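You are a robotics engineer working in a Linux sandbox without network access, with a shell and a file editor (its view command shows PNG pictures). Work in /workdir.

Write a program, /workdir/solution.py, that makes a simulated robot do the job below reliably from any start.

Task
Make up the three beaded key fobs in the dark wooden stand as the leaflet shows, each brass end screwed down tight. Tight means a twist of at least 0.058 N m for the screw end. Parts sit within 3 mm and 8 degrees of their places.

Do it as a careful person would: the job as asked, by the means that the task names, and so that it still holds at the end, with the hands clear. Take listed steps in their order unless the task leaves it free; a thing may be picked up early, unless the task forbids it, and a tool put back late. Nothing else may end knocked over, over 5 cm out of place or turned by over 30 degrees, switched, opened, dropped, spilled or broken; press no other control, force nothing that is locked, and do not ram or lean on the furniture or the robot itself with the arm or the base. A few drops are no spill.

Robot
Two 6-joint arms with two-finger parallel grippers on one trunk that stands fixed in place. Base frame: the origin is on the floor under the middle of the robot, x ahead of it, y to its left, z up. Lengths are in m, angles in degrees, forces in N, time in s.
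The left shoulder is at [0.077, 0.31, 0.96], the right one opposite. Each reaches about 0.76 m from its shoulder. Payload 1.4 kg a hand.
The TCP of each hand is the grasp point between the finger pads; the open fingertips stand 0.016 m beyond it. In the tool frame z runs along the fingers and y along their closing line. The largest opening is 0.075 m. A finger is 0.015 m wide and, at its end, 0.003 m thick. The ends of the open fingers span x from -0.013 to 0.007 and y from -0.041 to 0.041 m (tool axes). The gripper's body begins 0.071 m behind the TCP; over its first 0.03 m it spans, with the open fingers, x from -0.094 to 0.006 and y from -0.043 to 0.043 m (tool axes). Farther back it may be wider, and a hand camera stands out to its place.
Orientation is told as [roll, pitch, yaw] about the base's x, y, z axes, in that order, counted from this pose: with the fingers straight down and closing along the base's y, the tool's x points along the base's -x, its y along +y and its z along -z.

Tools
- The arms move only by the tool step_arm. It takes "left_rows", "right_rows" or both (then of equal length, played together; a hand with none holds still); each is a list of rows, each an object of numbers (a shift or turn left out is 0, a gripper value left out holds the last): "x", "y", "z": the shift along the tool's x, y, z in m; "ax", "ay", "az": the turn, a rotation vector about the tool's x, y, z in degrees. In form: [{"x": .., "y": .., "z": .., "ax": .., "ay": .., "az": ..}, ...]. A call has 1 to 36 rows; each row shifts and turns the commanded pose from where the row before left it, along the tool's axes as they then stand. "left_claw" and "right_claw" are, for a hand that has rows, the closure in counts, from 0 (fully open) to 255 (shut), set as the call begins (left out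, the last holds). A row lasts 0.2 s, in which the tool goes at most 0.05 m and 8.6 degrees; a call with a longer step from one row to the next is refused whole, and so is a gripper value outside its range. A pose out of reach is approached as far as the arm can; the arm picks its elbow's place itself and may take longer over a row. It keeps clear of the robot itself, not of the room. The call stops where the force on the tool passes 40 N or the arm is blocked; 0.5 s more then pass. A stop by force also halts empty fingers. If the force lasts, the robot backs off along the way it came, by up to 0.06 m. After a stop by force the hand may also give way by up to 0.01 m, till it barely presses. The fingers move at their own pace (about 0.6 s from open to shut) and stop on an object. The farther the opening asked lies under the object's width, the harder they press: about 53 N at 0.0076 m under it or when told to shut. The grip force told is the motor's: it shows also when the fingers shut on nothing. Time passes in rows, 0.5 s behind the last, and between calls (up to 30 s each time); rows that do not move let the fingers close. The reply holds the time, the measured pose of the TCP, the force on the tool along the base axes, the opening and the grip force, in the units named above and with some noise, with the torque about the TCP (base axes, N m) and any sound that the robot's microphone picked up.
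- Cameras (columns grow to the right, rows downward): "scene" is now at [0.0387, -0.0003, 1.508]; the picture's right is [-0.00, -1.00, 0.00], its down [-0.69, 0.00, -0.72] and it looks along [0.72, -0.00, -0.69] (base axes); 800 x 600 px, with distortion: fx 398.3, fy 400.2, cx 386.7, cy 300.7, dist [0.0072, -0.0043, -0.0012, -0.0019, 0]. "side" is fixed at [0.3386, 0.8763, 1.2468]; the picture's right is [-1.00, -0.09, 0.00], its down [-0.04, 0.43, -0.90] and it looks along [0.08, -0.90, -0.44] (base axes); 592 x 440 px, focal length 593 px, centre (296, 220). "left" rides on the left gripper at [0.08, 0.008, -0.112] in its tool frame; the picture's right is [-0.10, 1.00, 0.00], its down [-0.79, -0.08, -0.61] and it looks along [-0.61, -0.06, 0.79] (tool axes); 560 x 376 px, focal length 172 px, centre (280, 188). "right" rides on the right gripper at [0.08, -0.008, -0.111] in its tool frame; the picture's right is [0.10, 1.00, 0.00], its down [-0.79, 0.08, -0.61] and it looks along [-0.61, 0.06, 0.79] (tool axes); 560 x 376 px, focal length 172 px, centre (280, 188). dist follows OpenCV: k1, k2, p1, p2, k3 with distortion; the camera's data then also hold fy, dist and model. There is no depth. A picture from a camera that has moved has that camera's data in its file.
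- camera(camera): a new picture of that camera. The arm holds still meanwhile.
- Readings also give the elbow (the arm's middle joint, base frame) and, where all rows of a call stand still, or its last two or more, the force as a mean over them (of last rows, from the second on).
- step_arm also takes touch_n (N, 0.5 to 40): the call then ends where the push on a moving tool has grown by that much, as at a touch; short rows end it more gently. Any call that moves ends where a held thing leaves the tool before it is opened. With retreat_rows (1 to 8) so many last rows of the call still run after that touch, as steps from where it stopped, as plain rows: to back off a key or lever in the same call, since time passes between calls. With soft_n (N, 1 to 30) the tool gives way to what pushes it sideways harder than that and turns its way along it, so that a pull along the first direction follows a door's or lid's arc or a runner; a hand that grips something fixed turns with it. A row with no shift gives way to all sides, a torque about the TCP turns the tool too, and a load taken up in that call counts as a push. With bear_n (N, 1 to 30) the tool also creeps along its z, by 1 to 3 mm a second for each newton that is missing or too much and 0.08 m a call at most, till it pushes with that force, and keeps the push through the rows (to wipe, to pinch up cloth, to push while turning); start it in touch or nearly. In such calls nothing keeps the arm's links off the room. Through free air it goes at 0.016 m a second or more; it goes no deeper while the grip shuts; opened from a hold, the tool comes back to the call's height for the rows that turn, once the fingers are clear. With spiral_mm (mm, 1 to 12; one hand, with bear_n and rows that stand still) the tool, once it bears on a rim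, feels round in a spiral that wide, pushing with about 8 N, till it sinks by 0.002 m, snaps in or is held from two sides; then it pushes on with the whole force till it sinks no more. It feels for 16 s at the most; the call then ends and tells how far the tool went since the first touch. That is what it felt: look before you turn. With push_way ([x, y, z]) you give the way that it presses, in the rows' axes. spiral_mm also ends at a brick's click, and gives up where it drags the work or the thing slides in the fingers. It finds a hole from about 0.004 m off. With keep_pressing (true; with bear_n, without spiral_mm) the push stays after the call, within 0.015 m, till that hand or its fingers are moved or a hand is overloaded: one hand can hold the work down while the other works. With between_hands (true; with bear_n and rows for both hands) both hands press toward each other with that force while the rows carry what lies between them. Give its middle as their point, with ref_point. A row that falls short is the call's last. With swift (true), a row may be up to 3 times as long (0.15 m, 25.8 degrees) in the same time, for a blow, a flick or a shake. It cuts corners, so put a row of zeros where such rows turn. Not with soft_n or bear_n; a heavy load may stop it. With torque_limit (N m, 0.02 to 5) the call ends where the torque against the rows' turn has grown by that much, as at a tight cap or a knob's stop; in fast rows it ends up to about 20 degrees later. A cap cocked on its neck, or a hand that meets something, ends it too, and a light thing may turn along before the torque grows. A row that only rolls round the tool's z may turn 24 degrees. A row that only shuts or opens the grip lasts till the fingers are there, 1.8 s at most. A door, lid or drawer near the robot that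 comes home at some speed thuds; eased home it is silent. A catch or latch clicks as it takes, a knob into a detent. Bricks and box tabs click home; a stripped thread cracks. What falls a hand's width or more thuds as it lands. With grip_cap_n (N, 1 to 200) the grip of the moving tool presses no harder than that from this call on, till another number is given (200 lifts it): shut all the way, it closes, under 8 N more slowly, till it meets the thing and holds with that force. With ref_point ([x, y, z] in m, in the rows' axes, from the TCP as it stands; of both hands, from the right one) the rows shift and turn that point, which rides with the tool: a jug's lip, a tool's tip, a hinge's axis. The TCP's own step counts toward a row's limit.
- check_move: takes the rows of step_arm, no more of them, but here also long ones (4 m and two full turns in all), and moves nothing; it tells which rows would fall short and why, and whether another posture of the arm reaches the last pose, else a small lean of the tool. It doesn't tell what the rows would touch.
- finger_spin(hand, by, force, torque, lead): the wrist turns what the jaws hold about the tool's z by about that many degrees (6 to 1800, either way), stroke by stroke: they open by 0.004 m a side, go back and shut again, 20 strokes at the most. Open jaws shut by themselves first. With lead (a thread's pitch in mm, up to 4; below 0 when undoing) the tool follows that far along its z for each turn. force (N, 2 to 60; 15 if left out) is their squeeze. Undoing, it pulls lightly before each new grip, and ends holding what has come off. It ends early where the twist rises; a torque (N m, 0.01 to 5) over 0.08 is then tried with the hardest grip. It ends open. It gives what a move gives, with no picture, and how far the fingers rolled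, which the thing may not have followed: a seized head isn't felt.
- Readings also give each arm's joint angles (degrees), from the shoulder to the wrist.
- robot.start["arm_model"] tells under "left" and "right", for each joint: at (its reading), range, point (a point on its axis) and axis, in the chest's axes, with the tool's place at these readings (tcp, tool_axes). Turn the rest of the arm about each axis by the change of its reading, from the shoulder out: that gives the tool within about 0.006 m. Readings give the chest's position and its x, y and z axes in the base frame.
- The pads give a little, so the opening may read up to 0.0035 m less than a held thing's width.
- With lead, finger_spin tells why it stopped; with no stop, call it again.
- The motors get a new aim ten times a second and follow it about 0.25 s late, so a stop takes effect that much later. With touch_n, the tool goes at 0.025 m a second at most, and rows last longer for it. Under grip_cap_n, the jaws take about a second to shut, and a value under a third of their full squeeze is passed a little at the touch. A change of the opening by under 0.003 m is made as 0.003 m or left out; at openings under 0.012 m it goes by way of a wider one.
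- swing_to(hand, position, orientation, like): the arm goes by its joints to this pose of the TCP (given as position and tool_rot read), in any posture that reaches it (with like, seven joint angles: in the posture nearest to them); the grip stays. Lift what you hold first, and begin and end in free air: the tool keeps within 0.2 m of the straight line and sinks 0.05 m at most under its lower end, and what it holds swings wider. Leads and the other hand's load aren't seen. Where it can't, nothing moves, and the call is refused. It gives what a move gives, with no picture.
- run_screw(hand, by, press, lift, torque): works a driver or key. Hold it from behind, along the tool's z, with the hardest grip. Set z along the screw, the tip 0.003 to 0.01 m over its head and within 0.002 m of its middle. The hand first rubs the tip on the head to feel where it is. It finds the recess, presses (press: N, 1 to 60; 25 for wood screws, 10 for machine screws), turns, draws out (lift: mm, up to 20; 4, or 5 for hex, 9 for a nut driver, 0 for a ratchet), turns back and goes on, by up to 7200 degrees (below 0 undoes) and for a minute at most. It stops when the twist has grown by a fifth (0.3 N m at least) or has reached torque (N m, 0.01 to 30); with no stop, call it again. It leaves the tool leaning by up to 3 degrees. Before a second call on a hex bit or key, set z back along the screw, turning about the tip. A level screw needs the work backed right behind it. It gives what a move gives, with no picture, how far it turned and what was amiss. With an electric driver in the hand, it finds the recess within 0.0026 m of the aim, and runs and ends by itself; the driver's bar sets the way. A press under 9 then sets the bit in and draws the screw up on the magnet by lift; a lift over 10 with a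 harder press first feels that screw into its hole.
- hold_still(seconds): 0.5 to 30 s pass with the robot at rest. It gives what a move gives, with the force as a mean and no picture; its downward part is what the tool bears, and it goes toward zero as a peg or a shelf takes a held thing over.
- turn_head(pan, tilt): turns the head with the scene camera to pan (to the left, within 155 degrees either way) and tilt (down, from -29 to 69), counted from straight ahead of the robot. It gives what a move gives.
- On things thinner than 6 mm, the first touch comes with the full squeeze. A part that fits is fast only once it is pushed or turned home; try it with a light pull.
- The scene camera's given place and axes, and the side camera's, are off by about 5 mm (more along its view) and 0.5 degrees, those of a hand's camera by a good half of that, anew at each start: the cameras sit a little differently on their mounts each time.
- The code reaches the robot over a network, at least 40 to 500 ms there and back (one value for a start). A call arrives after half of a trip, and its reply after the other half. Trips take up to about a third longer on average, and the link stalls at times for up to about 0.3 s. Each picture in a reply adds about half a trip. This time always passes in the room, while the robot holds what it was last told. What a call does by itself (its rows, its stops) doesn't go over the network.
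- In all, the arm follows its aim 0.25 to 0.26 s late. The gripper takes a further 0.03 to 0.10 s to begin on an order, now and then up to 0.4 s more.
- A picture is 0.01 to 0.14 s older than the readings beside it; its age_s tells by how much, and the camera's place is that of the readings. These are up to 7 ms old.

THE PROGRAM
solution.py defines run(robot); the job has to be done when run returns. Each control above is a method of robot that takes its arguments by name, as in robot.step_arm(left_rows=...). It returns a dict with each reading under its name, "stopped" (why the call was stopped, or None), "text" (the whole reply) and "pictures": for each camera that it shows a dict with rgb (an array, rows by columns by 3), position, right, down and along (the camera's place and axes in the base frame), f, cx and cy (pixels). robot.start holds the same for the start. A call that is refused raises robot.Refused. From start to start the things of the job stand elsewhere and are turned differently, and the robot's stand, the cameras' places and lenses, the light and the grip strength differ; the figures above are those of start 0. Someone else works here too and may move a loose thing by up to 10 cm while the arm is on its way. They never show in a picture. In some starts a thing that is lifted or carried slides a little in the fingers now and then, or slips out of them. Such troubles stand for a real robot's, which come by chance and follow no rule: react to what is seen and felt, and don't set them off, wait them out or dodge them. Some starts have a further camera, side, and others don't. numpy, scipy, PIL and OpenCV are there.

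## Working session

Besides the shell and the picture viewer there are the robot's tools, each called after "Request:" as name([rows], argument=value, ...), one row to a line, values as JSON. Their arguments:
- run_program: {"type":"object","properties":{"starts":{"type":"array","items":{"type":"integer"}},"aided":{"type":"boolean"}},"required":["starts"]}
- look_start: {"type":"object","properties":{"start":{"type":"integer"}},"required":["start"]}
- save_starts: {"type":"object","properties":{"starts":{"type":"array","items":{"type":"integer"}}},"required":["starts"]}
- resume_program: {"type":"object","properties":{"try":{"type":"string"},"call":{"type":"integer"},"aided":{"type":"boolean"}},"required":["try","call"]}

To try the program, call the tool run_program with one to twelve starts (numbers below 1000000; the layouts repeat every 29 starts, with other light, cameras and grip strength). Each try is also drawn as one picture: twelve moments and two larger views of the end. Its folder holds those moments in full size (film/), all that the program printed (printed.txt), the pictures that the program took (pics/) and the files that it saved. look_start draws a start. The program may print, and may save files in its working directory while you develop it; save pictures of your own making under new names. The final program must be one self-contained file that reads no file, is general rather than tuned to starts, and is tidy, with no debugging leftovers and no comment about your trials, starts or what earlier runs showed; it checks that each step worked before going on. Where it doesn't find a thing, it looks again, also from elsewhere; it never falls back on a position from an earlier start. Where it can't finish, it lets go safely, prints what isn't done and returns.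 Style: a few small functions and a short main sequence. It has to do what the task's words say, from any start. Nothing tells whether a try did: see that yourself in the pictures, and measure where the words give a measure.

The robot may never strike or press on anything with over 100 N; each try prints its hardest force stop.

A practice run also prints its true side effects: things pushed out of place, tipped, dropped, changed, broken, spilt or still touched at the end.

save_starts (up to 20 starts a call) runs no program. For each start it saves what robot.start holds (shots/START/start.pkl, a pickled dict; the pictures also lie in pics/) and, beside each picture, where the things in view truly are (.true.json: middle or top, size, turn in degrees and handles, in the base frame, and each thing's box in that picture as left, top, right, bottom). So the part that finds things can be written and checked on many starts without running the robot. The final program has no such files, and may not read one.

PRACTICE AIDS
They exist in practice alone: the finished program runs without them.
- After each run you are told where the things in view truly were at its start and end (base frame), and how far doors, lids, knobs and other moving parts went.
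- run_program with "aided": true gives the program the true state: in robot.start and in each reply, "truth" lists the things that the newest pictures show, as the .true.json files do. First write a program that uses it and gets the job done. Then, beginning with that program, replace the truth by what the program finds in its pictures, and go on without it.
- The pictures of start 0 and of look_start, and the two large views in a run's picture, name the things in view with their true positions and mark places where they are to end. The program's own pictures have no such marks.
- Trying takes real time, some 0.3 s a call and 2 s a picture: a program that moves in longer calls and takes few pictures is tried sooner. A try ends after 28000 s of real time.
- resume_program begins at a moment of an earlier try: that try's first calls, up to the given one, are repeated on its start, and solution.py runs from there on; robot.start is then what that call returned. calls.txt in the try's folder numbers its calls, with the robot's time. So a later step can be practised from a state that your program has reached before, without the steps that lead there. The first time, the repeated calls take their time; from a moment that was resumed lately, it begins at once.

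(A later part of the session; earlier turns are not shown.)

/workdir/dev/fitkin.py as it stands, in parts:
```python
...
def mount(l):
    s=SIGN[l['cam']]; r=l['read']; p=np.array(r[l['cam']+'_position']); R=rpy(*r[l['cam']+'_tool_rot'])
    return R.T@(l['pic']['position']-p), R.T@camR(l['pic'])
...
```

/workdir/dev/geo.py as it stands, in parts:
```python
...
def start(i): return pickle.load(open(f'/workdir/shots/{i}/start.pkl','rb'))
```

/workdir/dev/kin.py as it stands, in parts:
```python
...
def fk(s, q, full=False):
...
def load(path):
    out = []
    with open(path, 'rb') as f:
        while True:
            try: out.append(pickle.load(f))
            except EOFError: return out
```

View /workdir/v/a.png

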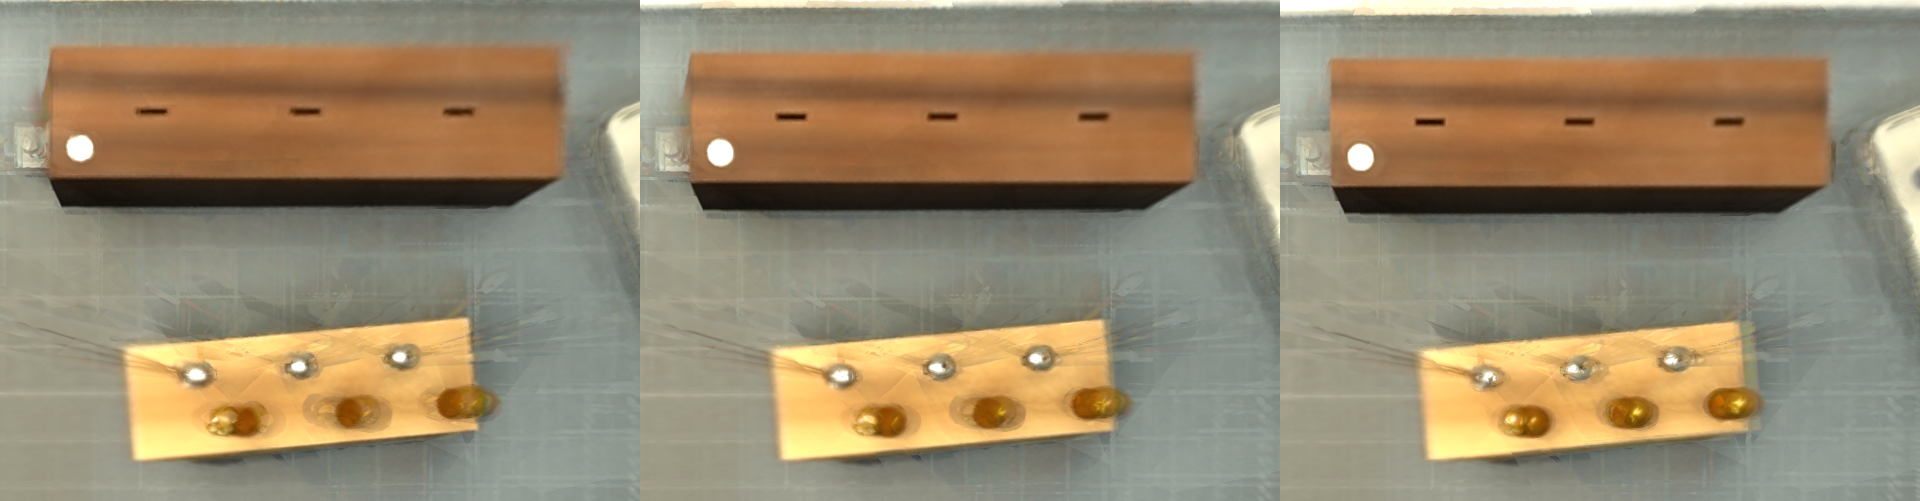

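```bash
cd /workdir; export OMP_NUM_THREADS=1; cat > dev/core.py <<'EOF'
import cv2
import numpy as np
from scipy import ndimage as ndi
from scipy.spatial.transform import Rotation

EX, EY, EZ = np.eye(3)
MAT_Z = 0.741
MAT_PITCH = np.array([0.02593, 0.02533])
JOINT_RANGE = np.radians([[-148, 173], [-88, 118], [2, 175], [-88, 88], [2, 178], [-118, 118]])
PLAY = np.radians([0.11, 0, 0, 0, 0.04, 0.04])
PRIOR = np.r_[[0.02] * 3, [0.015] * 3, [0.003] * 3, [0.006] * 3, [0.03] * 6, [0.006] * 6, [0.5] * 6]


def turn(vector):
    return cv2.Rodrigues(np.asarray(vector, float))[0]


def turn_of(matrix):
    return Rotation.from_matrix(matrix).as_rotvec()


def tool_axes(roll, pitch, yaw):
    return Rotation.from_euler('xyz', [roll, pitch, yaw], degrees=True).as_matrix() * [-1, 1, -1]


def aim(heading, tilt):
    """Tool axes with the fingers leaning out by tilt toward heading and closing level."""
    return tool_axes(0, -tilt, heading)


def shoulder(side):
    return np.array([0.06, 0.3 * side, 0.96])


def forward(side, q):
    """TCP, tool axes, and a point on and the axis of each joint."""
    points = np.array([[0, 0, 0], [.02, 0, 0], [.02, 0, .264], [-.04, 0, .509], [-.04, 0, .583], [-.04, 0, .583]])
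    axes = np.array([-side * EZ, EY, EY, EY, -side * EX, EY])
    rot, shift = np.eye(3), shoulder(side)
    for j in range(6):
        step = turn(axes[j] * q[j])
        point, points[j], axes[j] = points[j].copy(), rot @ points[j] + shift, rot @ axes[j]
        shift, rot = shift + rot @ (point - step @ point), rot @ step
    return rot @ [0.004, -side * 0.1663, 0.583] + shift, rot @ np.array([EX, side * EZ, -side * EY]).T, points, axes


def inverse(side, p, rot):
    """Joint angles for a tool pose, or None out of reach."""
    wrist = p - 0.1663 * rot[:, 2] - 0.044 * rot[:, 0] - shoulder(side)
    azimuth = np.arctan2(wrist[1], wrist[0])
    m = turn(-EZ * azimuth) @ rot @ np.array([EX, side * EZ, -side * EY])
    pitch = np.arctan2(-side * m[0, 1], -side * m[2, 1]) % (2 * np.pi)
    x, z = np.hypot(*wrist[:2]) - 0.02 - 0.074 * np.sin(pitch), wrist[2] - 0.074 * np.cos(pitch)
    upper, lower, crank = 0.264, np.hypot(0.06, 0.245), np.arctan2(0.06, 0.245)
    cosine = (x * x + z * z - upper ** 2 - lower ** 2) / (2 * upper * lower)
    if abs(cosine) > 1:
        return None
    bend = np.arccos(cosine)
    lift = np.arctan2(x, z) - np.arctan2(lower * np.sin(bend), upper + lower * np.cos(bend))
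    q = np.array([-side * azimuth, lift, bend + crank, pitch - lift - bend - crank,
                  np.arccos(np.clip(m[1, 1], -1, 1)), np.arctan2(-side * m[1, 0], side * m[1, 2])])
    return q if np.all((q > JOINT_RANGE[:, 0]) & (q < JOINT_RANGE[:, 1])) else None


class View:
    """A picture with its camera's pose."""

    def __init__(self, picture):
        self.rgb, self.at = picture['rgb'], np.array(picture['position'])
        u, _, v = np.linalg.svd(np.array([picture['right'], picture['down'], picture['along']]).T)
        self.rot = u @ v
        self.focal = np.array([picture['f'], picture.get('fy', picture['f'])])
        self.centre = np.array([picture['cx'], picture['cy']]) - 0.5
        self.lens = np.array(picture.get('dist', np.zeros(5)))

    def pixel(self, points):
        d = (np.asarray(points) - self.at) @ self.rot
        x, y = np.moveaxis(d[..., :2] / np.maximum(d[..., 2:], 1e-4), -1, 0)
        if self.lens.any():
            k1, k2, p1, p2, k3 = self.lens
            r = np.minimum(x * x + y * y, 2.0)
            gain = 1 + k1 * r + k2 * r * r + k3 * r ** 3
            x, y = x * gain + 2 * p1 * x * y + p2 * (r + 2 * x * x), y * gain + p1 * (r + 2 * y * y) + 2 * p2 * x * y
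        return np.stack([x, y], -1) * self.focal + self.centre

    def rays(self, uv):
        xy = (np.asarray(uv) - self.centre) / self.focal
        return np.concatenate([xy, np.ones_like(xy[..., :1])], -1)


def mat_lines(view):
    """Rays to points on the mat's grid lines, the coordinate that each line fixes, and weights."""
    image = cv2.GaussianBlur(view.rgb.astype(np.float32), (0, 0), 0.7)
    grey, soft = image.mean(2), cv2.GaussianBlur(image, (0, 0), 2.0)
    level, log = soft.mean(2) + 8, np.log(soft + 8)
    edge = np.abs(cv2.Sobel(log, -1, 1, 0)).max(2) + np.abs(cv2.Sobel(log, -1, 0, 1)).max(2)
    v, u = np.mgrid[:grey.shape[0], :grey.shape[1]].astype(np.float32)
    rays = view.rays(np.stack([u, v], -1)).astype(np.float32)
    near = -rays @ view.rot[2] > (view.at[2] - MAT_Z) / 0.45 * np.linalg.norm(rays, axis=2)
    plain = near & (ndi.maximum_filter(edge, 3) < 0.28) & (soft[..., 0] - soft[..., 2] < 0.28 * level) & (level > 35)
    plain[:3] = plain[-3:] = plain[:, :3] = plain[:, -3:] = False
    fine = (grey - cv2.GaussianBlur(grey, (0, 0), 2.0)) / level * plain
    found = []
    for axis in (0, 1):
        along = (view.rot[1 - axis, :2] - rays[..., :2] * view.rot[1 - axis, 2]).astype(np.float32)
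        tx, ty = cv2.split(along / (np.linalg.norm(along, axis=2, keepdims=True) + 1e-9))
        ridge = sum(cv2.remap(fine, u + k * tx, v + k * ty, cv2.INTER_LINEAR) for k in np.linspace(-9, 9, 13).tolist()) / 13
        low, high = (cv2.remap(ridge, u - k * ty, v + k * tx, cv2.INTER_CUBIC) for k in (-1, 1))
        floor = max(0.003, -np.percentile(ridge[plain], 10)) if plain.any() else 1.0
        top = plain & (ridge > floor) & (ridge > low) & (ridge > high)
        shift = 0.5 * (high - low)[top] / (2 * ridge - low - high)[top]
        found.append(np.c_[view.rays(np.c_[u[top] - shift * ty[top], v[top] + shift * tx[top]]),
                           np.full(top.sum(), axis), np.minimum(ridge[top] / floor - 0.7, 2.0) / 2])
    found = np.vstack(found)
    return found[:, :3], found[:, 3].astype(int), found[:, 4]


def line_direction(rays, weights, axis):
    """The way that one family of grid lines runs, searched round the base axis."""
    rays = rays / np.linalg.norm(rays, axis=1)[:, None]

    def sharpness(tip):
        angle = np.arctan2(rays[:, axis] - tip[0] * rays[:, 1 - axis], tip[1] * rays[:, 1 - axis] - rays[:, 2])
        return (np.diff(np.convolve(np.bincount(((angle + 3.2) * bins).astype(int), weights, 3), [1, 2, 1])) ** 2).sum()

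    best = np.zeros(2)
    for step, count, bins in ((0.75, 12, 215), (0.2, 4, 345)):
        steps = np.radians(np.arange(-count, count + 1) * step)
        best = max(best + np.stack(np.meshgrid(steps, steps), -1).reshape(-1, 2), key=sharpness)
    way = np.ones(3)
    way[axis], way[2] = best
    return way / np.linalg.norm(way)


def seek_mat(view, origin):
    """Sets a view whose pose is degrees and centimetres off onto the nearest fit of the grid."""
    rays, axis, weights = mat_lines(view)
    along_y, along_x = (line_direction(rays[axis == a] @ view.rot.T, weights[axis == a], a) for a in (0, 1))
    u, _, v = np.linalg.svd(np.array([along_x, along_y, np.cross(along_x, along_y)]))
    view.rot = u @ v @ view.rot
    rays, axis, weights = mat_lines(view)
    rays = rays @ view.rot.T
    heights = view.at[2] - MAT_Z + np.arange(-0.025, 0.025, 0.0004)
    waves = np.array([np.exp(2j * np.pi / MAT_PITCH[a] * np.outer(heights, rays[axis == a, a] / -rays[axis == a, 2]))
                      @ weights[axis == a] for a in (0, 1)])
    best = np.abs(waves).sum(0).argmax()
    xy = origin - np.angle(waves[:, best]) / (2 * np.pi) * MAT_PITCH
    view.at = np.r_[xy + np.round((view.at[:2] - xy) / MAT_PITCH) * MAT_PITCH, MAT_Z + heights[best]]


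def fit_mat(view, origin):
    """Camera pose from the grid: axes, place, covariance, and the share of line points that fit."""
    rays, axis, weights = mat_lines(view)
    rot, at, moved = view.rot, view.at, np.zeros(6)
    across, rows = np.eye(3)[axis], np.arange(len(axis))
    prior = np.diag(np.r_[[0.02] * 3, [0.004] * 3] ** -2) * 5
    for width in (3, 3, 2, 2, 1.5, 1.2, 1, 1):
        way, height = rays @ rot.T, at[2] - MAT_Z
        hit = at[axis] - way[rows, axis] * height / np.minimum(way[:, 2], -1e-3)
        line = origin[axis] + np.round((hit - origin[axis]) / MAT_PITCH[axis]) * MAT_PITCH[axis]
        normal = across * height + np.outer(line - at[axis], EZ)
        scale = view.focal[0] / (np.linalg.norm((normal @ rot)[:, :2], axis=1) + 1e-9)
        miss = (normal * way).sum(1) * scale
        slope = np.c_[np.cross(way, normal), -across[:, :2] * way[:, 2:], way[rows, axis]] * scale[:, None]
        usable = weights * (-0.025 * way[:, 2] * scale > 6)
        trust = usable / (1 + (miss / width) ** 2) ** 2
        info = slope.T @ (slope * trust[:, None]) + prior
        step = -np.linalg.solve(info, slope.T @ (trust * miss) + prior @ moved)
        rot, at, moved = turn(step[:3]) @ rot, at + step[3:], moved + step
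    return rot, at, 5 * np.linalg.inv(info), trust.sum() / (usable.sum() + 60)


class Arm:
    """One arm, with the difference between its readings and its true pose learnt from the mat's grid."""

    def __init__(self, robot, name):
        self.robot, self.name, self.side = robot, name, 1 if name == 'left' else -1
        self.errors, self.sights, self.drift = np.zeros(len(PRIOR)), [], None
        self.play, self.q, self.origin = np.zeros(6), None, None
        self.read(robot.start)
        view = View(robot.start['pictures'][name])
        self.mount = self.told[1].T @ (view.at - self.told[0]), self.told[1].T @ view.rot

    def read(self, reply):
        self.reply = reply
        self.gap, self.force = reply[self.name + '_finger_gap'], np.array(reply[self.name + '_force'])
        self.set_told(np.array(reply[self.name + '_position']), tool_axes(*reply[self.name + '_tool_rot']))

    def set_told(self, p, rot):
        q = inverse(self.side, p, rot)
        if q is None:
            q = np.radians(np.delete(self.reply[self.name + '_joint angles'], 2))
        self.pass_through(q)
        self.told = p, rot
        self.p, self.rot = self.true_pose(q, self.play)

    def pass_through(self, q):
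        if self.q is not None:
            self.play = np.clip(self.play + self.q - q, -PLAY, PLAY)
        self.q = q

    def joint_terms(self, q, play):
        return np.hstack([np.eye(6), np.diag(q - np.radians([0, 40, 80, 30, 90, 0])), np.diag(play)])

    def model(self, q, play):
        """Tool pose, camera pose, and how the camera pose changes with the errors."""
        e, terms, base = self.errors, self.joint_terms(q, play), shoulder(self.side)
        p, rot, points, axes = forward(self.side, q + play + terms @ e[12:])
        at, look = p + rot @ (self.mount[0] + e[6:9]), rot @ self.mount[1] @ turn(e[9:12])
        slope = np.block([[np.eye(3), np.zeros((3, 6)), look, axes.T @ terms],
                          [np.cross(np.eye(3), at - base).T, np.eye(3), rot, np.zeros((3, 3)), np.cross(axes, at - points).T @ terms]])
        lean = turn(e[:3])
        return lean @ (p - base) + base + e[3:6], lean @ rot, lean @ (at - base) + base + e[3:6], lean @ look, slope

    def true_pose(self, q, play):
        p, rot = self.model(q, play)[:2]
        if self.drift is not None:
            place, spin, shift = self.drift
            fade = np.exp(-(np.linalg.norm(p - place) / 0.06) ** 2)
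            p, rot = p + fade * shift, turn(fade * spin) @ rot
        return p, rot

    def refit(self, rounds):
        for _ in range(rounds):
            info, pull = np.diag(PRIOR ** -2.0), -self.errors / PRIOR ** 2
            for q, play, rot, at, weight in self.sights[:12] + self.sights[12:][-60:]:
                _, _, seen_at, seen_rot, slope = self.model(q, play)
                miss = np.r_[turn_of(rot @ seen_rot.T), at - seen_at]
                trust = 1 / (1 + miss @ weight @ miss / 40) if len(self.sights) > 4 else 1
                info, pull = info + trust * slope.T @ weight @ slope, pull + trust * slope.T @ weight @ miss
            self.errors = self.errors + np.linalg.solve(info, pull)

    def look(self, seek=False):
        """A picture of the hand's camera, with its true pose."""
        reply = self.robot.camera(camera=self.name)
        view = View(reply['pictures'][self.name])
        rot = view.rot @ self.mount[1].T
        self.set_told(view.at - rot @ self.mount[0], rot)
        view.at, view.rot = self.model(self.q, self.play)[2:4]
        if seek:
            seek_mat(view, self.origin)
        rot, at, spread, view.share = fit_mat(view, self.origin)
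        self.drift = None
        view.miss = np.r_[np.degrees(turn_of(rot @ view.rot.T)), (at - view.at) * 1000]
        if view.share > 0.45:
            noise = np.diag(np.r_[[0.0012] * 3, [0.0004] * 3] ** 2)
            self.sights.append((self.q, self.play, rot, at, np.linalg.inv(spread + noise)))
            self.refit(4 if seek else 1)
            p, _, view.at, view.rot, _ = self.model(self.q, self.play)
            fix = noise @ np.linalg.solve(spread + noise, np.r_[turn_of(rot @ view.rot.T), at - view.at])
            self.drift = p, fix[:3], fix[3:] + np.cross(fix[:3], p - view.at)
            view.at, view.rot = view.at + fix[3:], turn(fix[:3]) @ view.rot
        self.p, self.rot = self.true_pose(self.q, self.play)
        view.tool = self.p, self.rot
        record(self, view, reply)
        return view

    def joints_for(self, p, rot):
        """The readings at which the tool truly has this pose, or None out of reach."""
        aim_p, aim_rot = p, rot
        base, lean = shoulder(self.side), turn(self.errors[:3])
        q = inverse(self.side, lean.T @ (p - base - self.errors[3:6]) + base, lean.T @ rot)
        if q is None:
            return None
        q = q - self.errors[12:18]
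        for _ in range(3):
            got_p, got_rot = self.true_pose(q, np.clip(self.play + self.q - q, -PLAY, PLAY))
            tcp, _, points, axes = forward(self.side, q)
            slope = np.vstack([axes.T, np.cross(axes, tcp - points).T])
            q = q + np.linalg.solve(slope.T @ slope + 1e-6 * np.eye(6), slope.T @ np.r_[turn_of(rot @ got_rot.T), p - got_p])
        return q if np.all((q > JOINT_RANGE[:, 0]) & (q < JOINT_RANGE[:, 1])) else None

    def send(self, path, claw=None, still=0, **options):
        """Goes through a list of joint readings, one row each."""
        rows, (p, rot) = [], self.told
        for q in path:
            next_p, next_rot = forward(self.side, q)[:2]
            step = np.r_[rot.T @ (next_p - p), np.degrees(turn_of(rot.T @ next_rot))]
            rows.append(dict(zip(('x', 'y', 'z', 'ax', 'ay', 'az'), step.tolist())))
            p, rot = next_p, next_rot
        rows += [{'x': 0.0}] * still
        if claw is not None:
            options[self.name + '_claw'] = int(claw)
        for first in range(0, len(rows), 36):
            reply = self.robot.step_arm(**{self.name + '_rows': rows[first:first + 36]}, **options)
            self.read(reply)
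            if reply['stopped']:
                break
        return reply

    def line(self, p, rot=None, step=0.03):
        rot = self.rot if rot is None else rot
        spin = turn_of(rot @ self.rot.T)
        count = int(max(np.linalg.norm(p - self.p) / step, np.linalg.norm(spin) / 0.11)) + 1
        return [self.joints_for(self.p + (p - self.p) * s, turn(spin * s) @ self.rot) for s in np.arange(1, count + 1) / count]

    def move(self, p, rot=None, step=0.03, still=1, **options):
        path = self.line(np.asarray(p, float), rot, step)
        assert all(q is not None for q in path), ('out of reach', self.name, p)
        return self.send(path, still=still, **options)

    def swing(self, p, rot, **options):
        goal = self.joints_for(np.asarray(p, float), rot)
        assert goal is not None, ('out of reach', self.name, p)
        count = int(max(np.linalg.norm(p - self.p) / 0.025, np.abs(goal - self.q).max() / 0.08)) + 1
        return self.send([self.q + (goal - self.q) * s for s in np.arange(1, count + 1) / count], still=2, **options)

    def settle(self, p, rot, across=0.0006, up=0.0015, tries=6):
        for _ in range(tries):
            miss = np.asarray(p) - self.p
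            if np.hypot(*miss[:2]) < across and abs(miss[2]) < up and np.linalg.norm(turn_of(rot @ self.rot.T)) < 0.02:
                return True
            self.move(p, rot)
        return False

    def bearing(self, p):
        return np.degrees(np.arctan2(p[1] - 0.3 * self.side, p[0] - 0.06))
EOF
cat > dev/dbg.py <<'EOF'


import pickle
np.set_printoptions(precision=4, suppress=True, linewidth=200)
TAG = ['']
def record(arm, view, reply):
    with open('log.pkl', 'ab') as f:
        pickle.dump(dict(name=arm.name, tag=TAG[0], view=dict(view.__dict__), q=arm.q, play=arm.play, gap=arm.gap, errors=arm.errors, truth=reply.get('truth'), t=arm.reply['time_s'], raw=reply['pictures'][arm.name]), f)
    view.truth = reply.get('truth')
    note('look', arm.name, TAG[0], 'share %.2f' % view.share, view.miss.round(2))
def note(*a):
    with open('notes.txt', 'a') as f: print(*a, file=f)
def state(a, what=''):
    r = a.reply
    extra = [l for l in r['text'].split('\n') if not l.startswith(('left_', 'right_', 'time_s', 'chest', 'head')) and 'joints allow' not in l]
    note(what, a.name, 't', r['time_s'], 'p', a.p.round(4), 'f', a.force, 'tq', r[a.name + '_torque'], 'gap', a.gap, 'grip', r[a.name + '_finger_force'], r['stopped'] or '', *extra)
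def things(v, name=''):
    return [(t['name'], t['centre'], {k: t[k] for k in t if k not in ('name', 'centre', 'box', 'size')}) for t in (v.truth or []) if name in t['name']]
def calibrate(a):
    for i, (x, y, z, h, t) in enumerate([(.45, .14, .93, 0, 15), (.47, .12, .91, 15, 25), (.52, .16, .92, -20, 35), (.58, .1, .92, 0, 45), (.45, .0, .91, -20, 20), (.52, -.03, .92, 15, 40), (.5, .22, .89, 20, 25), (.42, .1, .88, -10, 10)]):
        p = np.array([x, y * a.side, z]); a.swing(p, aim(a.bearing(p) + h * a.side, t)); TAG[0] = 'cal'; a.look(seek=i < 4)
    note(a.name, 'errors', a.errors.round(4))
def park(a): a.swing(np.array([0.22, 0.3 * a.side, 0.95]), aim(0, 0))
EOF
cat > dev/e5.py <<'EOF'
def run(robot):
    L, R = Arm(robot, 'left'), Arm(robot, 'right')
    for a in (L, R): a.origin = np.array([-0.0514, -0.0916]); park(a)
    calibrate(L); park(L); calibrate(R); park(R)
    pickle.dump({a.name: {k: v for k, v in a.__dict__.items() if k not in ('robot', 'reply')} for a in (L, R)}, open('arms.pkl', 'wb'))
EOF
cat dev/core.py dev/dbg.py dev/e5.py > solution.py
cat > v/b.py <<'EOF'
import sys; sys.path.insert(0,'dev')
import kin, core, numpy as np
for s in (1,-1):
    q=np.radians([10,30,80,20,70,25]); a=kin.fk(s,q,True); b=core.forward(s,q)
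    print([np.abs(x-y).max() for x,y in zip(a,b)], core.inverse(s,b[0],b[1])-q)
print(np.abs(kin.aim(20,30)-core.aim(20,30)).max())
EOF
python3 v/b.py
```

```text
[np.float64(5.551115123125783e-16), np.float64(0.0), np.float64(2.220446049250313e-16), np.float64(0.0)] [ 0. -0.  0. -0.  0.  0.]
[np.float64(5.551115123125783e-16), np.float64(0.0), np.float64(2.220446049250313e-16), np.float64(0.0)] [ 0. -0.  0. -0.  0.  0.]
0.0
```

Request:
run_program(starts=[0], aided=true)

```text
start 0: the program crashed; ended at 0 s after 0 calls; force stops 0; side effects: none; picture: runs/007_start0/film.png
truly, at the start (base frame, m): bead bar middle [0.472, 0.06, 0.789], turned -85.0 degrees; bead bar middle [0.476, 0.01, 0.789], turned -85.0 degrees; bead bar middle [0.481, -0.04, 0.789], turned -85.0 degrees; black disc bead middle [0.558, 0.319, 0.749], turned 65.0 degrees; orange barrel bead middle [0.449, -0.261, 0.751], turned 111.0 degrees; white disc bead middle [0.514, -0.285, 0.749], turned 111.0 degrees; orange barrel bead middle [0.469, -0.307, 0.751], turned 111.0 degrees; black disc bead middle [0.513, 0.336, 0.749], turned 65.0 degrees; blue barrel bead middle [0.494, -0.246, 0.751], turned 111.0 degrees; white barrel bead middle [0.536, 0.272, 0.751], turned 65.0 degrees; red barrel bead middle [0.494, 0.294, 0.751], turned 65.0 degrees; blue barrel bead middle [0.586, -0.204, 0.751], turned 111.0 degrees; green barrel bead middle [0.445, 0.312, 0.751], turned 65.0 degrees; yellow barrel bead middle [0.601, -0.254, 0.751], turned 111.0 degrees; brown barrel bead middle [0.605, 0.299, 0.751], turned 65.0 degrees; green barrel bead middle [0.537, -0.225, 0.751], turned 111.0 degrees
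truly, at the end (base frame, m): bead bar middle [0.472, 0.06, 0.789], turned -85.0 degrees; bead bar middle [0.476, 0.01, 0.789], turned -85.0 degrees; bead bar middle [0.481, -0.04, 0.789], turned -85.0 degrees; black disc bead middle [0.558, 0.319, 0.749], turned 65.0 degrees; orange barrel bead middle [0.449, -0.261, 0.751], turned 111.0 degrees; white disc bead middle [0.514, -0.285, 0.749], turned 111.0 degrees; orange barrel bead middle [0.469, -0.307, 0.751], turned 111.0 degrees; black disc bead middle [0.513, 0.336, 0.749], turned 65.0 degrees; blue barrel bead middle [0.494, -0.246, 0.751], turned 111.0 degrees; white barrel bead middle [0.536, 0.272, 0.751], turned 65.0 degrees; red barrel bead middle [0.494, 0.294, 0.751], turned 65.0 degrees; blue barrel bead middle [0.586, -0.204, 0.751], turned 111.0 degrees; green barrel bead middle [0.445, 0.312, 0.751], turned 65.0 degrees; yellow barrel bead middle [0.601, -0.254, 0.751], turned 111.0 degrees; brown barrel bead middle [0.605, 0.299, 0.751], turned 65.0 degrees; green barrel bead middle [0.537, -0.225, 0.751], turned 111.0 degrees
Traceback (most recent call last):
  File "solution.py", line 342, in run
    L, R = Arm(robot, 'left'), Arm(robot, 'right')
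           ~~~^^^^^^^^^^^^^^^
  File "solution.py", line 180, in __init__
    self.read(robot.start)
    ~~~~~~~~~^^^^^^^^^^^^^
  File "solution.py", line 187, in read
    self.set_told(np.array(reply[self.name + '_position']), tool_axes(*reply[self.name + '_tool_rot']))
    ~~~~~~~~~~~~~^^^^^^^^^^^^^^^^^^^^^^^^^^^^^^^^^^^^^^^^^^^^^^^^^^^^^^^^^^^^^^^^^^^^^^^^^^^^^^^^^^^^^^
  File "solution.py", line 195, in set_told
    self.p, self.rot = self.true_pose(q, self.play)
                       ~~~~~~~~~~~~~~^^^^^^^^^^^^^^
  File "solution.py", line 216, in true_pose
    p, rot = self.model(q, play)[:2]
             ~~~~~~~~~~^^^^^^^^^
  File "solution.py", line 209, in model
    at, look = p + rot @ (self.mount[0] + e[6:9]), rot @ self.mount[1] @ turn(e[9:12])
                          ^^^^^^^^^^
AttributeError: 'Arm' object has no attribute 'mount'
```

```bash
cd /workdir; export OMP_NUM_THREADS=1; python3 - <<'EOF'
s=open('dev/core.py').read()
s=s.replace("""        self.read(robot.start)
        view = View(robot.start['pictures'][name])
        self.mount = self.told[1].T @ (view.at - self.told[0]), self.told[1].T @ view.rot
""","""        view, rot = View(robot.start['pictures'][name]), tool_axes(*robot.start[name + '_tool_rot'])
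        self.mount = rot.T @ (view.at - robot.start[name + '_position']), rot.T @ view.rot
        self.read(robot.start)
""").replace("        aim_p, aim_rot = p, rot\n","")
open('dev/core.py','w').write(s)
EOF
cat dev/core.py dev/dbg.py dev/e5.py > solution.py
cat > v/b.py <<'EOF'
import sys,os; sys.path.insert(0,'dev')
import kin, geo, time
exec(open('solution.py').read()); L0=kin.load('runs/004_start0/log.pkl'); st=geo.start(0); os.chdir('/tmp'); open('notes.txt','w')
class Rb:
    start=st
    def camera(s,camera): return {'pictures':{camera:s.l['pic']}}
for name in ('left','right'):
    rb=Rb(); a=Arm(rb,name); a.origin=np.array([-0.0514,-0.0916]); t=time.time()
    for i,l in enumerate([l for l in L0 if l['cam']==name and l['tag']=='cal']):
        rb.l=l; a.look(seek=i<4)
    note(a.errors, time.time()-t)
    for (x,y,z,h,t) in [(.45, .14, .93, 0, 15), (.47, .12, .91, 15, 25), (.52, .16, .92, -20, 35), (.58, .1, .92, 0, 45), (.45, .0, .91, -20, 20), (.52, -.03, .92, 15, 40), (.5, .22, .89, 20, 25), (.42, .1, .88, -10, 10)]:
        p=np.array([x,y*a.side,z]); q=a.joints_for(p,aim(a.bearing(p)+h*a.side,t)); note(None if q is None else np.degrees(q).round())
EOF
python3 v/b.py; cat /tmp/notes.txt
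```

```text
look left  share 0.81 [-0.03  0.12 -0.09  0.76 -0.25 -0.4 ]
look left  share 0.80 [-0.    0.02  0.02  0.23  0.08  0.17]
look left  share 0.86 [ 0.07  0.25  0.04  0.96 -0.16  1.01]
look left  share 0.83 [-0.37  0.05 -0.07  0.23  2.58  0.17]
look left  share 0.81 [-0.14  0.01 -0.06  0.83  0.05 -0.12]
look left  share 0.84 [ 0.04  0.1  -0.04 -0.63 -1.28  1.42]
look left  share 0.85 [-0.02  0.09  0.03  0.42  0.53  0.08]
look left  share 0.84 [ 0.06 -0.05  0.07 -0.47  0.31  0.3 ]
look left  share 0.76 [ 0.2   0.11  0.02  0.52 -0.66 -0.05]
look left  share 0.82 [0.08 0.13 0.12 0.72 0.6  1.  ]
look left  share 0.84 [-0.    0.03  0.07  0.38 -0.29  0.38]
look left  share 0.78 [-0.05  0.18  0.04  0.53  0.77  0.48]
look left  share 0.84 [-0.09  0.16 -0.12  0.45 -0.15  0.41]
look left  share 0.86 [0.01 0.03 0.04 0.15 0.06 0.36]
look left  share 0.86 [ 0.1   0.03  0.06 -0.57 -0.05 -0.05]
look left  share 0.67 [-0.17 -0.11 -0.   -0.59  0.46  0.08]
look left  share 0.79 [ 0.07 -0.05  0.09 -0.65 -0.15  0.42]
look left  share 0.72 [ 0.21 -0.02 -0.04  0.03 -1.17  0.12]
look left  share 0.76 [-0.1  -0.16  0.04 -0.36  0.57 -0.08]
look left  share 0.86 [-0.01  0.06 -0.15  0.13 -0.24  0.03]
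look left  share 0.84 [-0.1  -0.07 -0.09 -0.27  0.35 -0.26]
look left  share 0.88 [-0.08 -0.01 -0.03 -0.32 -0.12  0.38]
look left  share 0.84 [-0.06  0.11 -0.04  0.4   0.42  0.39]
look left  share 0.86 [ 0.   -0.07  0.01 -0.28  0.36  0.22]
[-0.0008 -0.0174 -0.001   0.0001  0.0006 -0.0013  0.0004  0.0007  0.0003  0.0071 -0.0041 -0.0021  0.0023  0.0129  0.0057 -0.0017  0.0011 -0.03   -0.0005  0.0021 -0.0015 -0.0043 -0.0074 -0.0019
 -0.1986  0.      0.      0.     -0.2585 -0.4048] 2.3087756633758545
[22. 30. 77. 58. 90.  2.]
[25. 27. 87. 42. 96. 17.]
[ 14.  27.  89.  32.  77. -17.]
[21. 35. 81. 19. 90.  2.]
[ 37.  44.  60.  58.  82. -18.]
[ 38.  43.  65.  33. 100.  15.]
[11. 29. 90. 38. 99. 21.]
[29. 34. 82. 54. 88. -8.]
look right  share 0.82 [-0.07  0.31  0.05  1.02 -0.22  1.94]
look right  share 0.87 [-0.14  0.05 -0.1   0.06  0.78  0.3 ]
look right  share 0.71 [ 0.7   0.36  0.2   2.64 -4.86 -0.17]
look right  share 0.77 [ 0.42  0.44  0.1   2.73 -3.32  0.15]
look right  share 0.80 [ 0.47  0.14  0.09  2.05 -0.54  0.31]
look right  share 0.81 [-0.16 -0.05 -0.17 -0.68  0.41  1.08]
look right  share 0.79 [-0.03 -0.09 -0.03 -1.41  0.7   0.84]
look right  share 0.82 [-0.08  0.08 -0.01  0.92 -0.39  0.13]
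look right  share 0.84 [ 0.01  0.1   0.12  0.12 -0.81  0.17]
look right  share 0.79 [-0.02  0.01 -0.01  0.8   0.86  0.46]
look right  share 0.83 [ 0.03  0.08 -0.02  0.51  0.17  0.36]
look right  share 0.83 [ 0.07 -0.01  0.21  0.57  0.53  0.38]
look right  share 0.84 [ 0.   -0.04 -0.03 -0.3   0.09  0.04]
look right  share 0.69 [ 0.06 -0.12  0.11 -1.74 -0.76  0.08]
look right  share 0.82 [-0.1   0.05  0.08 -0.2   0.87 -0.54]
look right  share 0.72 [ 0.3   0.29  0.12  2.14 -0.51 -2.77]
look right  share 0.85 [-0.03  0.01 -0.05 -0.27  0.92 -0.3 ]
look right  share 0.81 [-0.01 -0.07 -0.07  0.35 -0.31  0.63]
look right  share 0.80 [-0.03  0.05  0.02  0.92 -0.18  0.27]
look right  share 0.87 [ 0.02 -0.05 -0.03 -0.51  0.14 -0.05]
look right  share 0.87 [ 0.03 -0.08 -0.04 -0.26 -0.28 -0.23]
look right  share 0.79 [-0.01  0.03  0.06  0.01  0.1   0.13]
look right  share 0.81 [-0.01 -0.14  0.04 -0.58  1.18  0.79]
look right  share 0.80 [-0.05  0.16 -0.06  0.4  -0.59  0.17]
[ 0.0021 -0.0177 -0.0002 -0.0052  0.0013 -0.0046 -0.0002 -0.0029  0.0011  0.0019  0.0038  0.0033 -0.0005  0.013   0.0019  0.0951 -0.0029 -0.0282 -0.0005 -0.0018 -0.0079 -0.0082 -0.0075 -0.0022
 -0.3306  0.      0.      0.      0.1946 -0.2037] 2.307756185531616
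[22. 31. 75. 54. 90.  1.]
[24. 28. 85. 37. 96. 16.]
[ 14.  28.  87.  27.  77. -18.]
[21. 36. 79. 15. 90.  2.]
[ 36.  45.  57.  54.  82. -18.]
[ 37.  43.  64.  29. 100.  15.]
[11. 29. 88. 34. 99. 21.]
[29. 35. 80. 50. 88. -8.]
```

```bash
cd /workdir; export OMP_NUM_THREADS=1; cat >> dev/dbg.py <<'EOF'
def store(name, *arms):
    pickle.dump({a.name: {k: v for k, v in a.__dict__.items() if k not in ('robot', 'reply')} for a in arms}, open(name + '.pkl', 'wb'))
    note('STORED', name, 't', arms[0].robot.hold_still(seconds=0.5)['time_s'])
def restore(robot, path):
    out = []
    for name, d in pickle.load(open(path, 'rb')).items():
        a = Arm.__new__(Arm); a.__dict__.update(d); a.robot = robot; a.read(robot.start); out.append(a)
    return out
def see(a, tag, name=''):
    TAG[0] = tag; v = a.look(); note('   truth', things(v, name)) if name else None; return v
EOF
cat > dev/e5.py <<'EOF'
def run(robot):
    L, R = Arm(robot, 'left'), Arm(robot, 'right'); R.errors[3] = 0.015
    for a in (L, R): a.origin = np.array([-0.0514, -0.0916]); park(a)
    calibrate(R); park(R); calibrate(L)
    store('cal', L, R)
    bar = np.array([0.472, 0.06, 0.812]); rot = aim(-20, 35)
    L.swing(bar + [0, 0, 0.07], rot, claw=150); see(L, 'above', 'bar')
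    R.swing(np.array([0.45, -0.07, 0.88]), aim(70, 35)); see(R, 'obs')
    L.move(bar, step=0.015); L.settle(bar, rot); state(L, 'at bar'); see(L, 'at bar', 'bar'); see(R, 'obs')
    L.send([], claw=255, still=6, grip_cap_n=30); state(L, 'closed'); see(L, 'closed', 'bar'); see(R, 'obs')
    L.move(L.p + [0, 0, 0.035], step=0.008); state(L, 'lifted'); see(L, 'lifted', 'bar'); see(R, 'obs')
    slot = np.array([0.600, 0.0848, 0.767]); rot = aim(-25, 35)
    L.move(L.p + [0, 0, 0.02]); goal = slot + [0, 0, 0.068 + 0.008]
    L.move(goal + [0, 0, 0.02], rot); R.swing(np.array([0.55, -0.04, 0.85]), aim(60, 40))
    L.move(goal, rot); see(L, 'over', 'bar'); L.settle(goal, rot); state(L, 'over'); see(L, 'over', 'bar'); see(R, 'obs')
    store('over', L, R)
EOF
cat dev/core.py dev/dbg.py dev/e5.py > solution.py
```

```text
(no output)
```

Request:
run_program(starts=[0], aided=true)

```text
start 0: the program ran to its end; ended at 88 s after 62 calls; force stops 0; side effects: fob bar is still touched; picture: runs/008_start0/film.png
truly, at the start (base frame, m): bead bar middle [0.472, 0.06, 0.789], turned -85.0 degrees; bead bar middle [0.476, 0.01, 0.789], turned -85.0 degrees; bead bar middle [0.481, -0.04, 0.789], turned -85.0 degrees; black disc bead middle [0.558, 0.319, 0.749], turned 65.0 degrees; orange barrel bead middle [0.449, -0.261, 0.751], turned 111.0 degrees; white disc bead middle [0.514, -0.285, 0.749], turned 111.0 degrees; orange barrel bead middle [0.469, -0.307, 0.751], turned 111.0 degrees; black disc bead middle [0.513, 0.336, 0.749], turned 65.0 degrees; blue barrel bead middle [0.494, -0.246, 0.751], turned 111.0 degrees; white barrel bead middle [0.536, 0.272, 0.751], turned 65.0 degrees; red barrel bead middle [0.494, 0.294, 0.751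], turned 65.0 degrees; blue barrel bead middle [0.586, -0.204, 0.751], turned 111.0 degrees; green barrel bead middle [0.445, 0.312, 0.751], turned 65.0 degrees; yellow barrel bead middle [0.601, -0.254, 0.751], turned 111.0 degrees; brown barrel bead middle [0.605, 0.299, 0.751], turned 65.0 degrees; green barrel bead middle [0.537, -0.225, 0.751], turned 111.0 degrees
truly, at the end (base frame, m): bead bar middle [0.601, 0.084, 0.821], turned -90.0 degrees; bead bar middle [0.475, 0.01, 0.789], turned -84.0 degrees; bead bar middle [0.48, -0.039, 0.789], turned -84.0 degrees; black disc bead middle [0.558, 0.319, 0.749], turned 65.0 degrees; orange barrel bead middle [0.449, -0.261, 0.751], turned 111.0 degrees; white disc bead middle [0.514, -0.285, 0.749], turned 111.0 degrees; orange barrel bead middle [0.469, -0.307, 0.751], turned 111.0 degrees; black disc bead middle [0.513, 0.336, 0.749], turned 65.0 degrees; blue barrel bead middle [0.494, -0.246, 0.751], turned 111.0 degrees; white barrel bead middle [0.536, 0.272, 0.751], turned 65.0 degrees; red barrel bead middle [0.494, 0.294, 0.751], turned 65.0 degrees; blue barrel bead middle [0.586, -0.204, 0.751], turned 111.0 degrees; green barrel bead middle [0.445, 0.312, 0.751], turned 65.0 degrees; yellow barrel bead middle [0.601, -0.254, 0.751], turned 111.0 degrees; brown barrel bead middle [0.605, 0.299, 0.751], turned 65.0 degrees; green barrel bead middle [0.537, -0.225, 0.751], turned 111.0 degrees
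```

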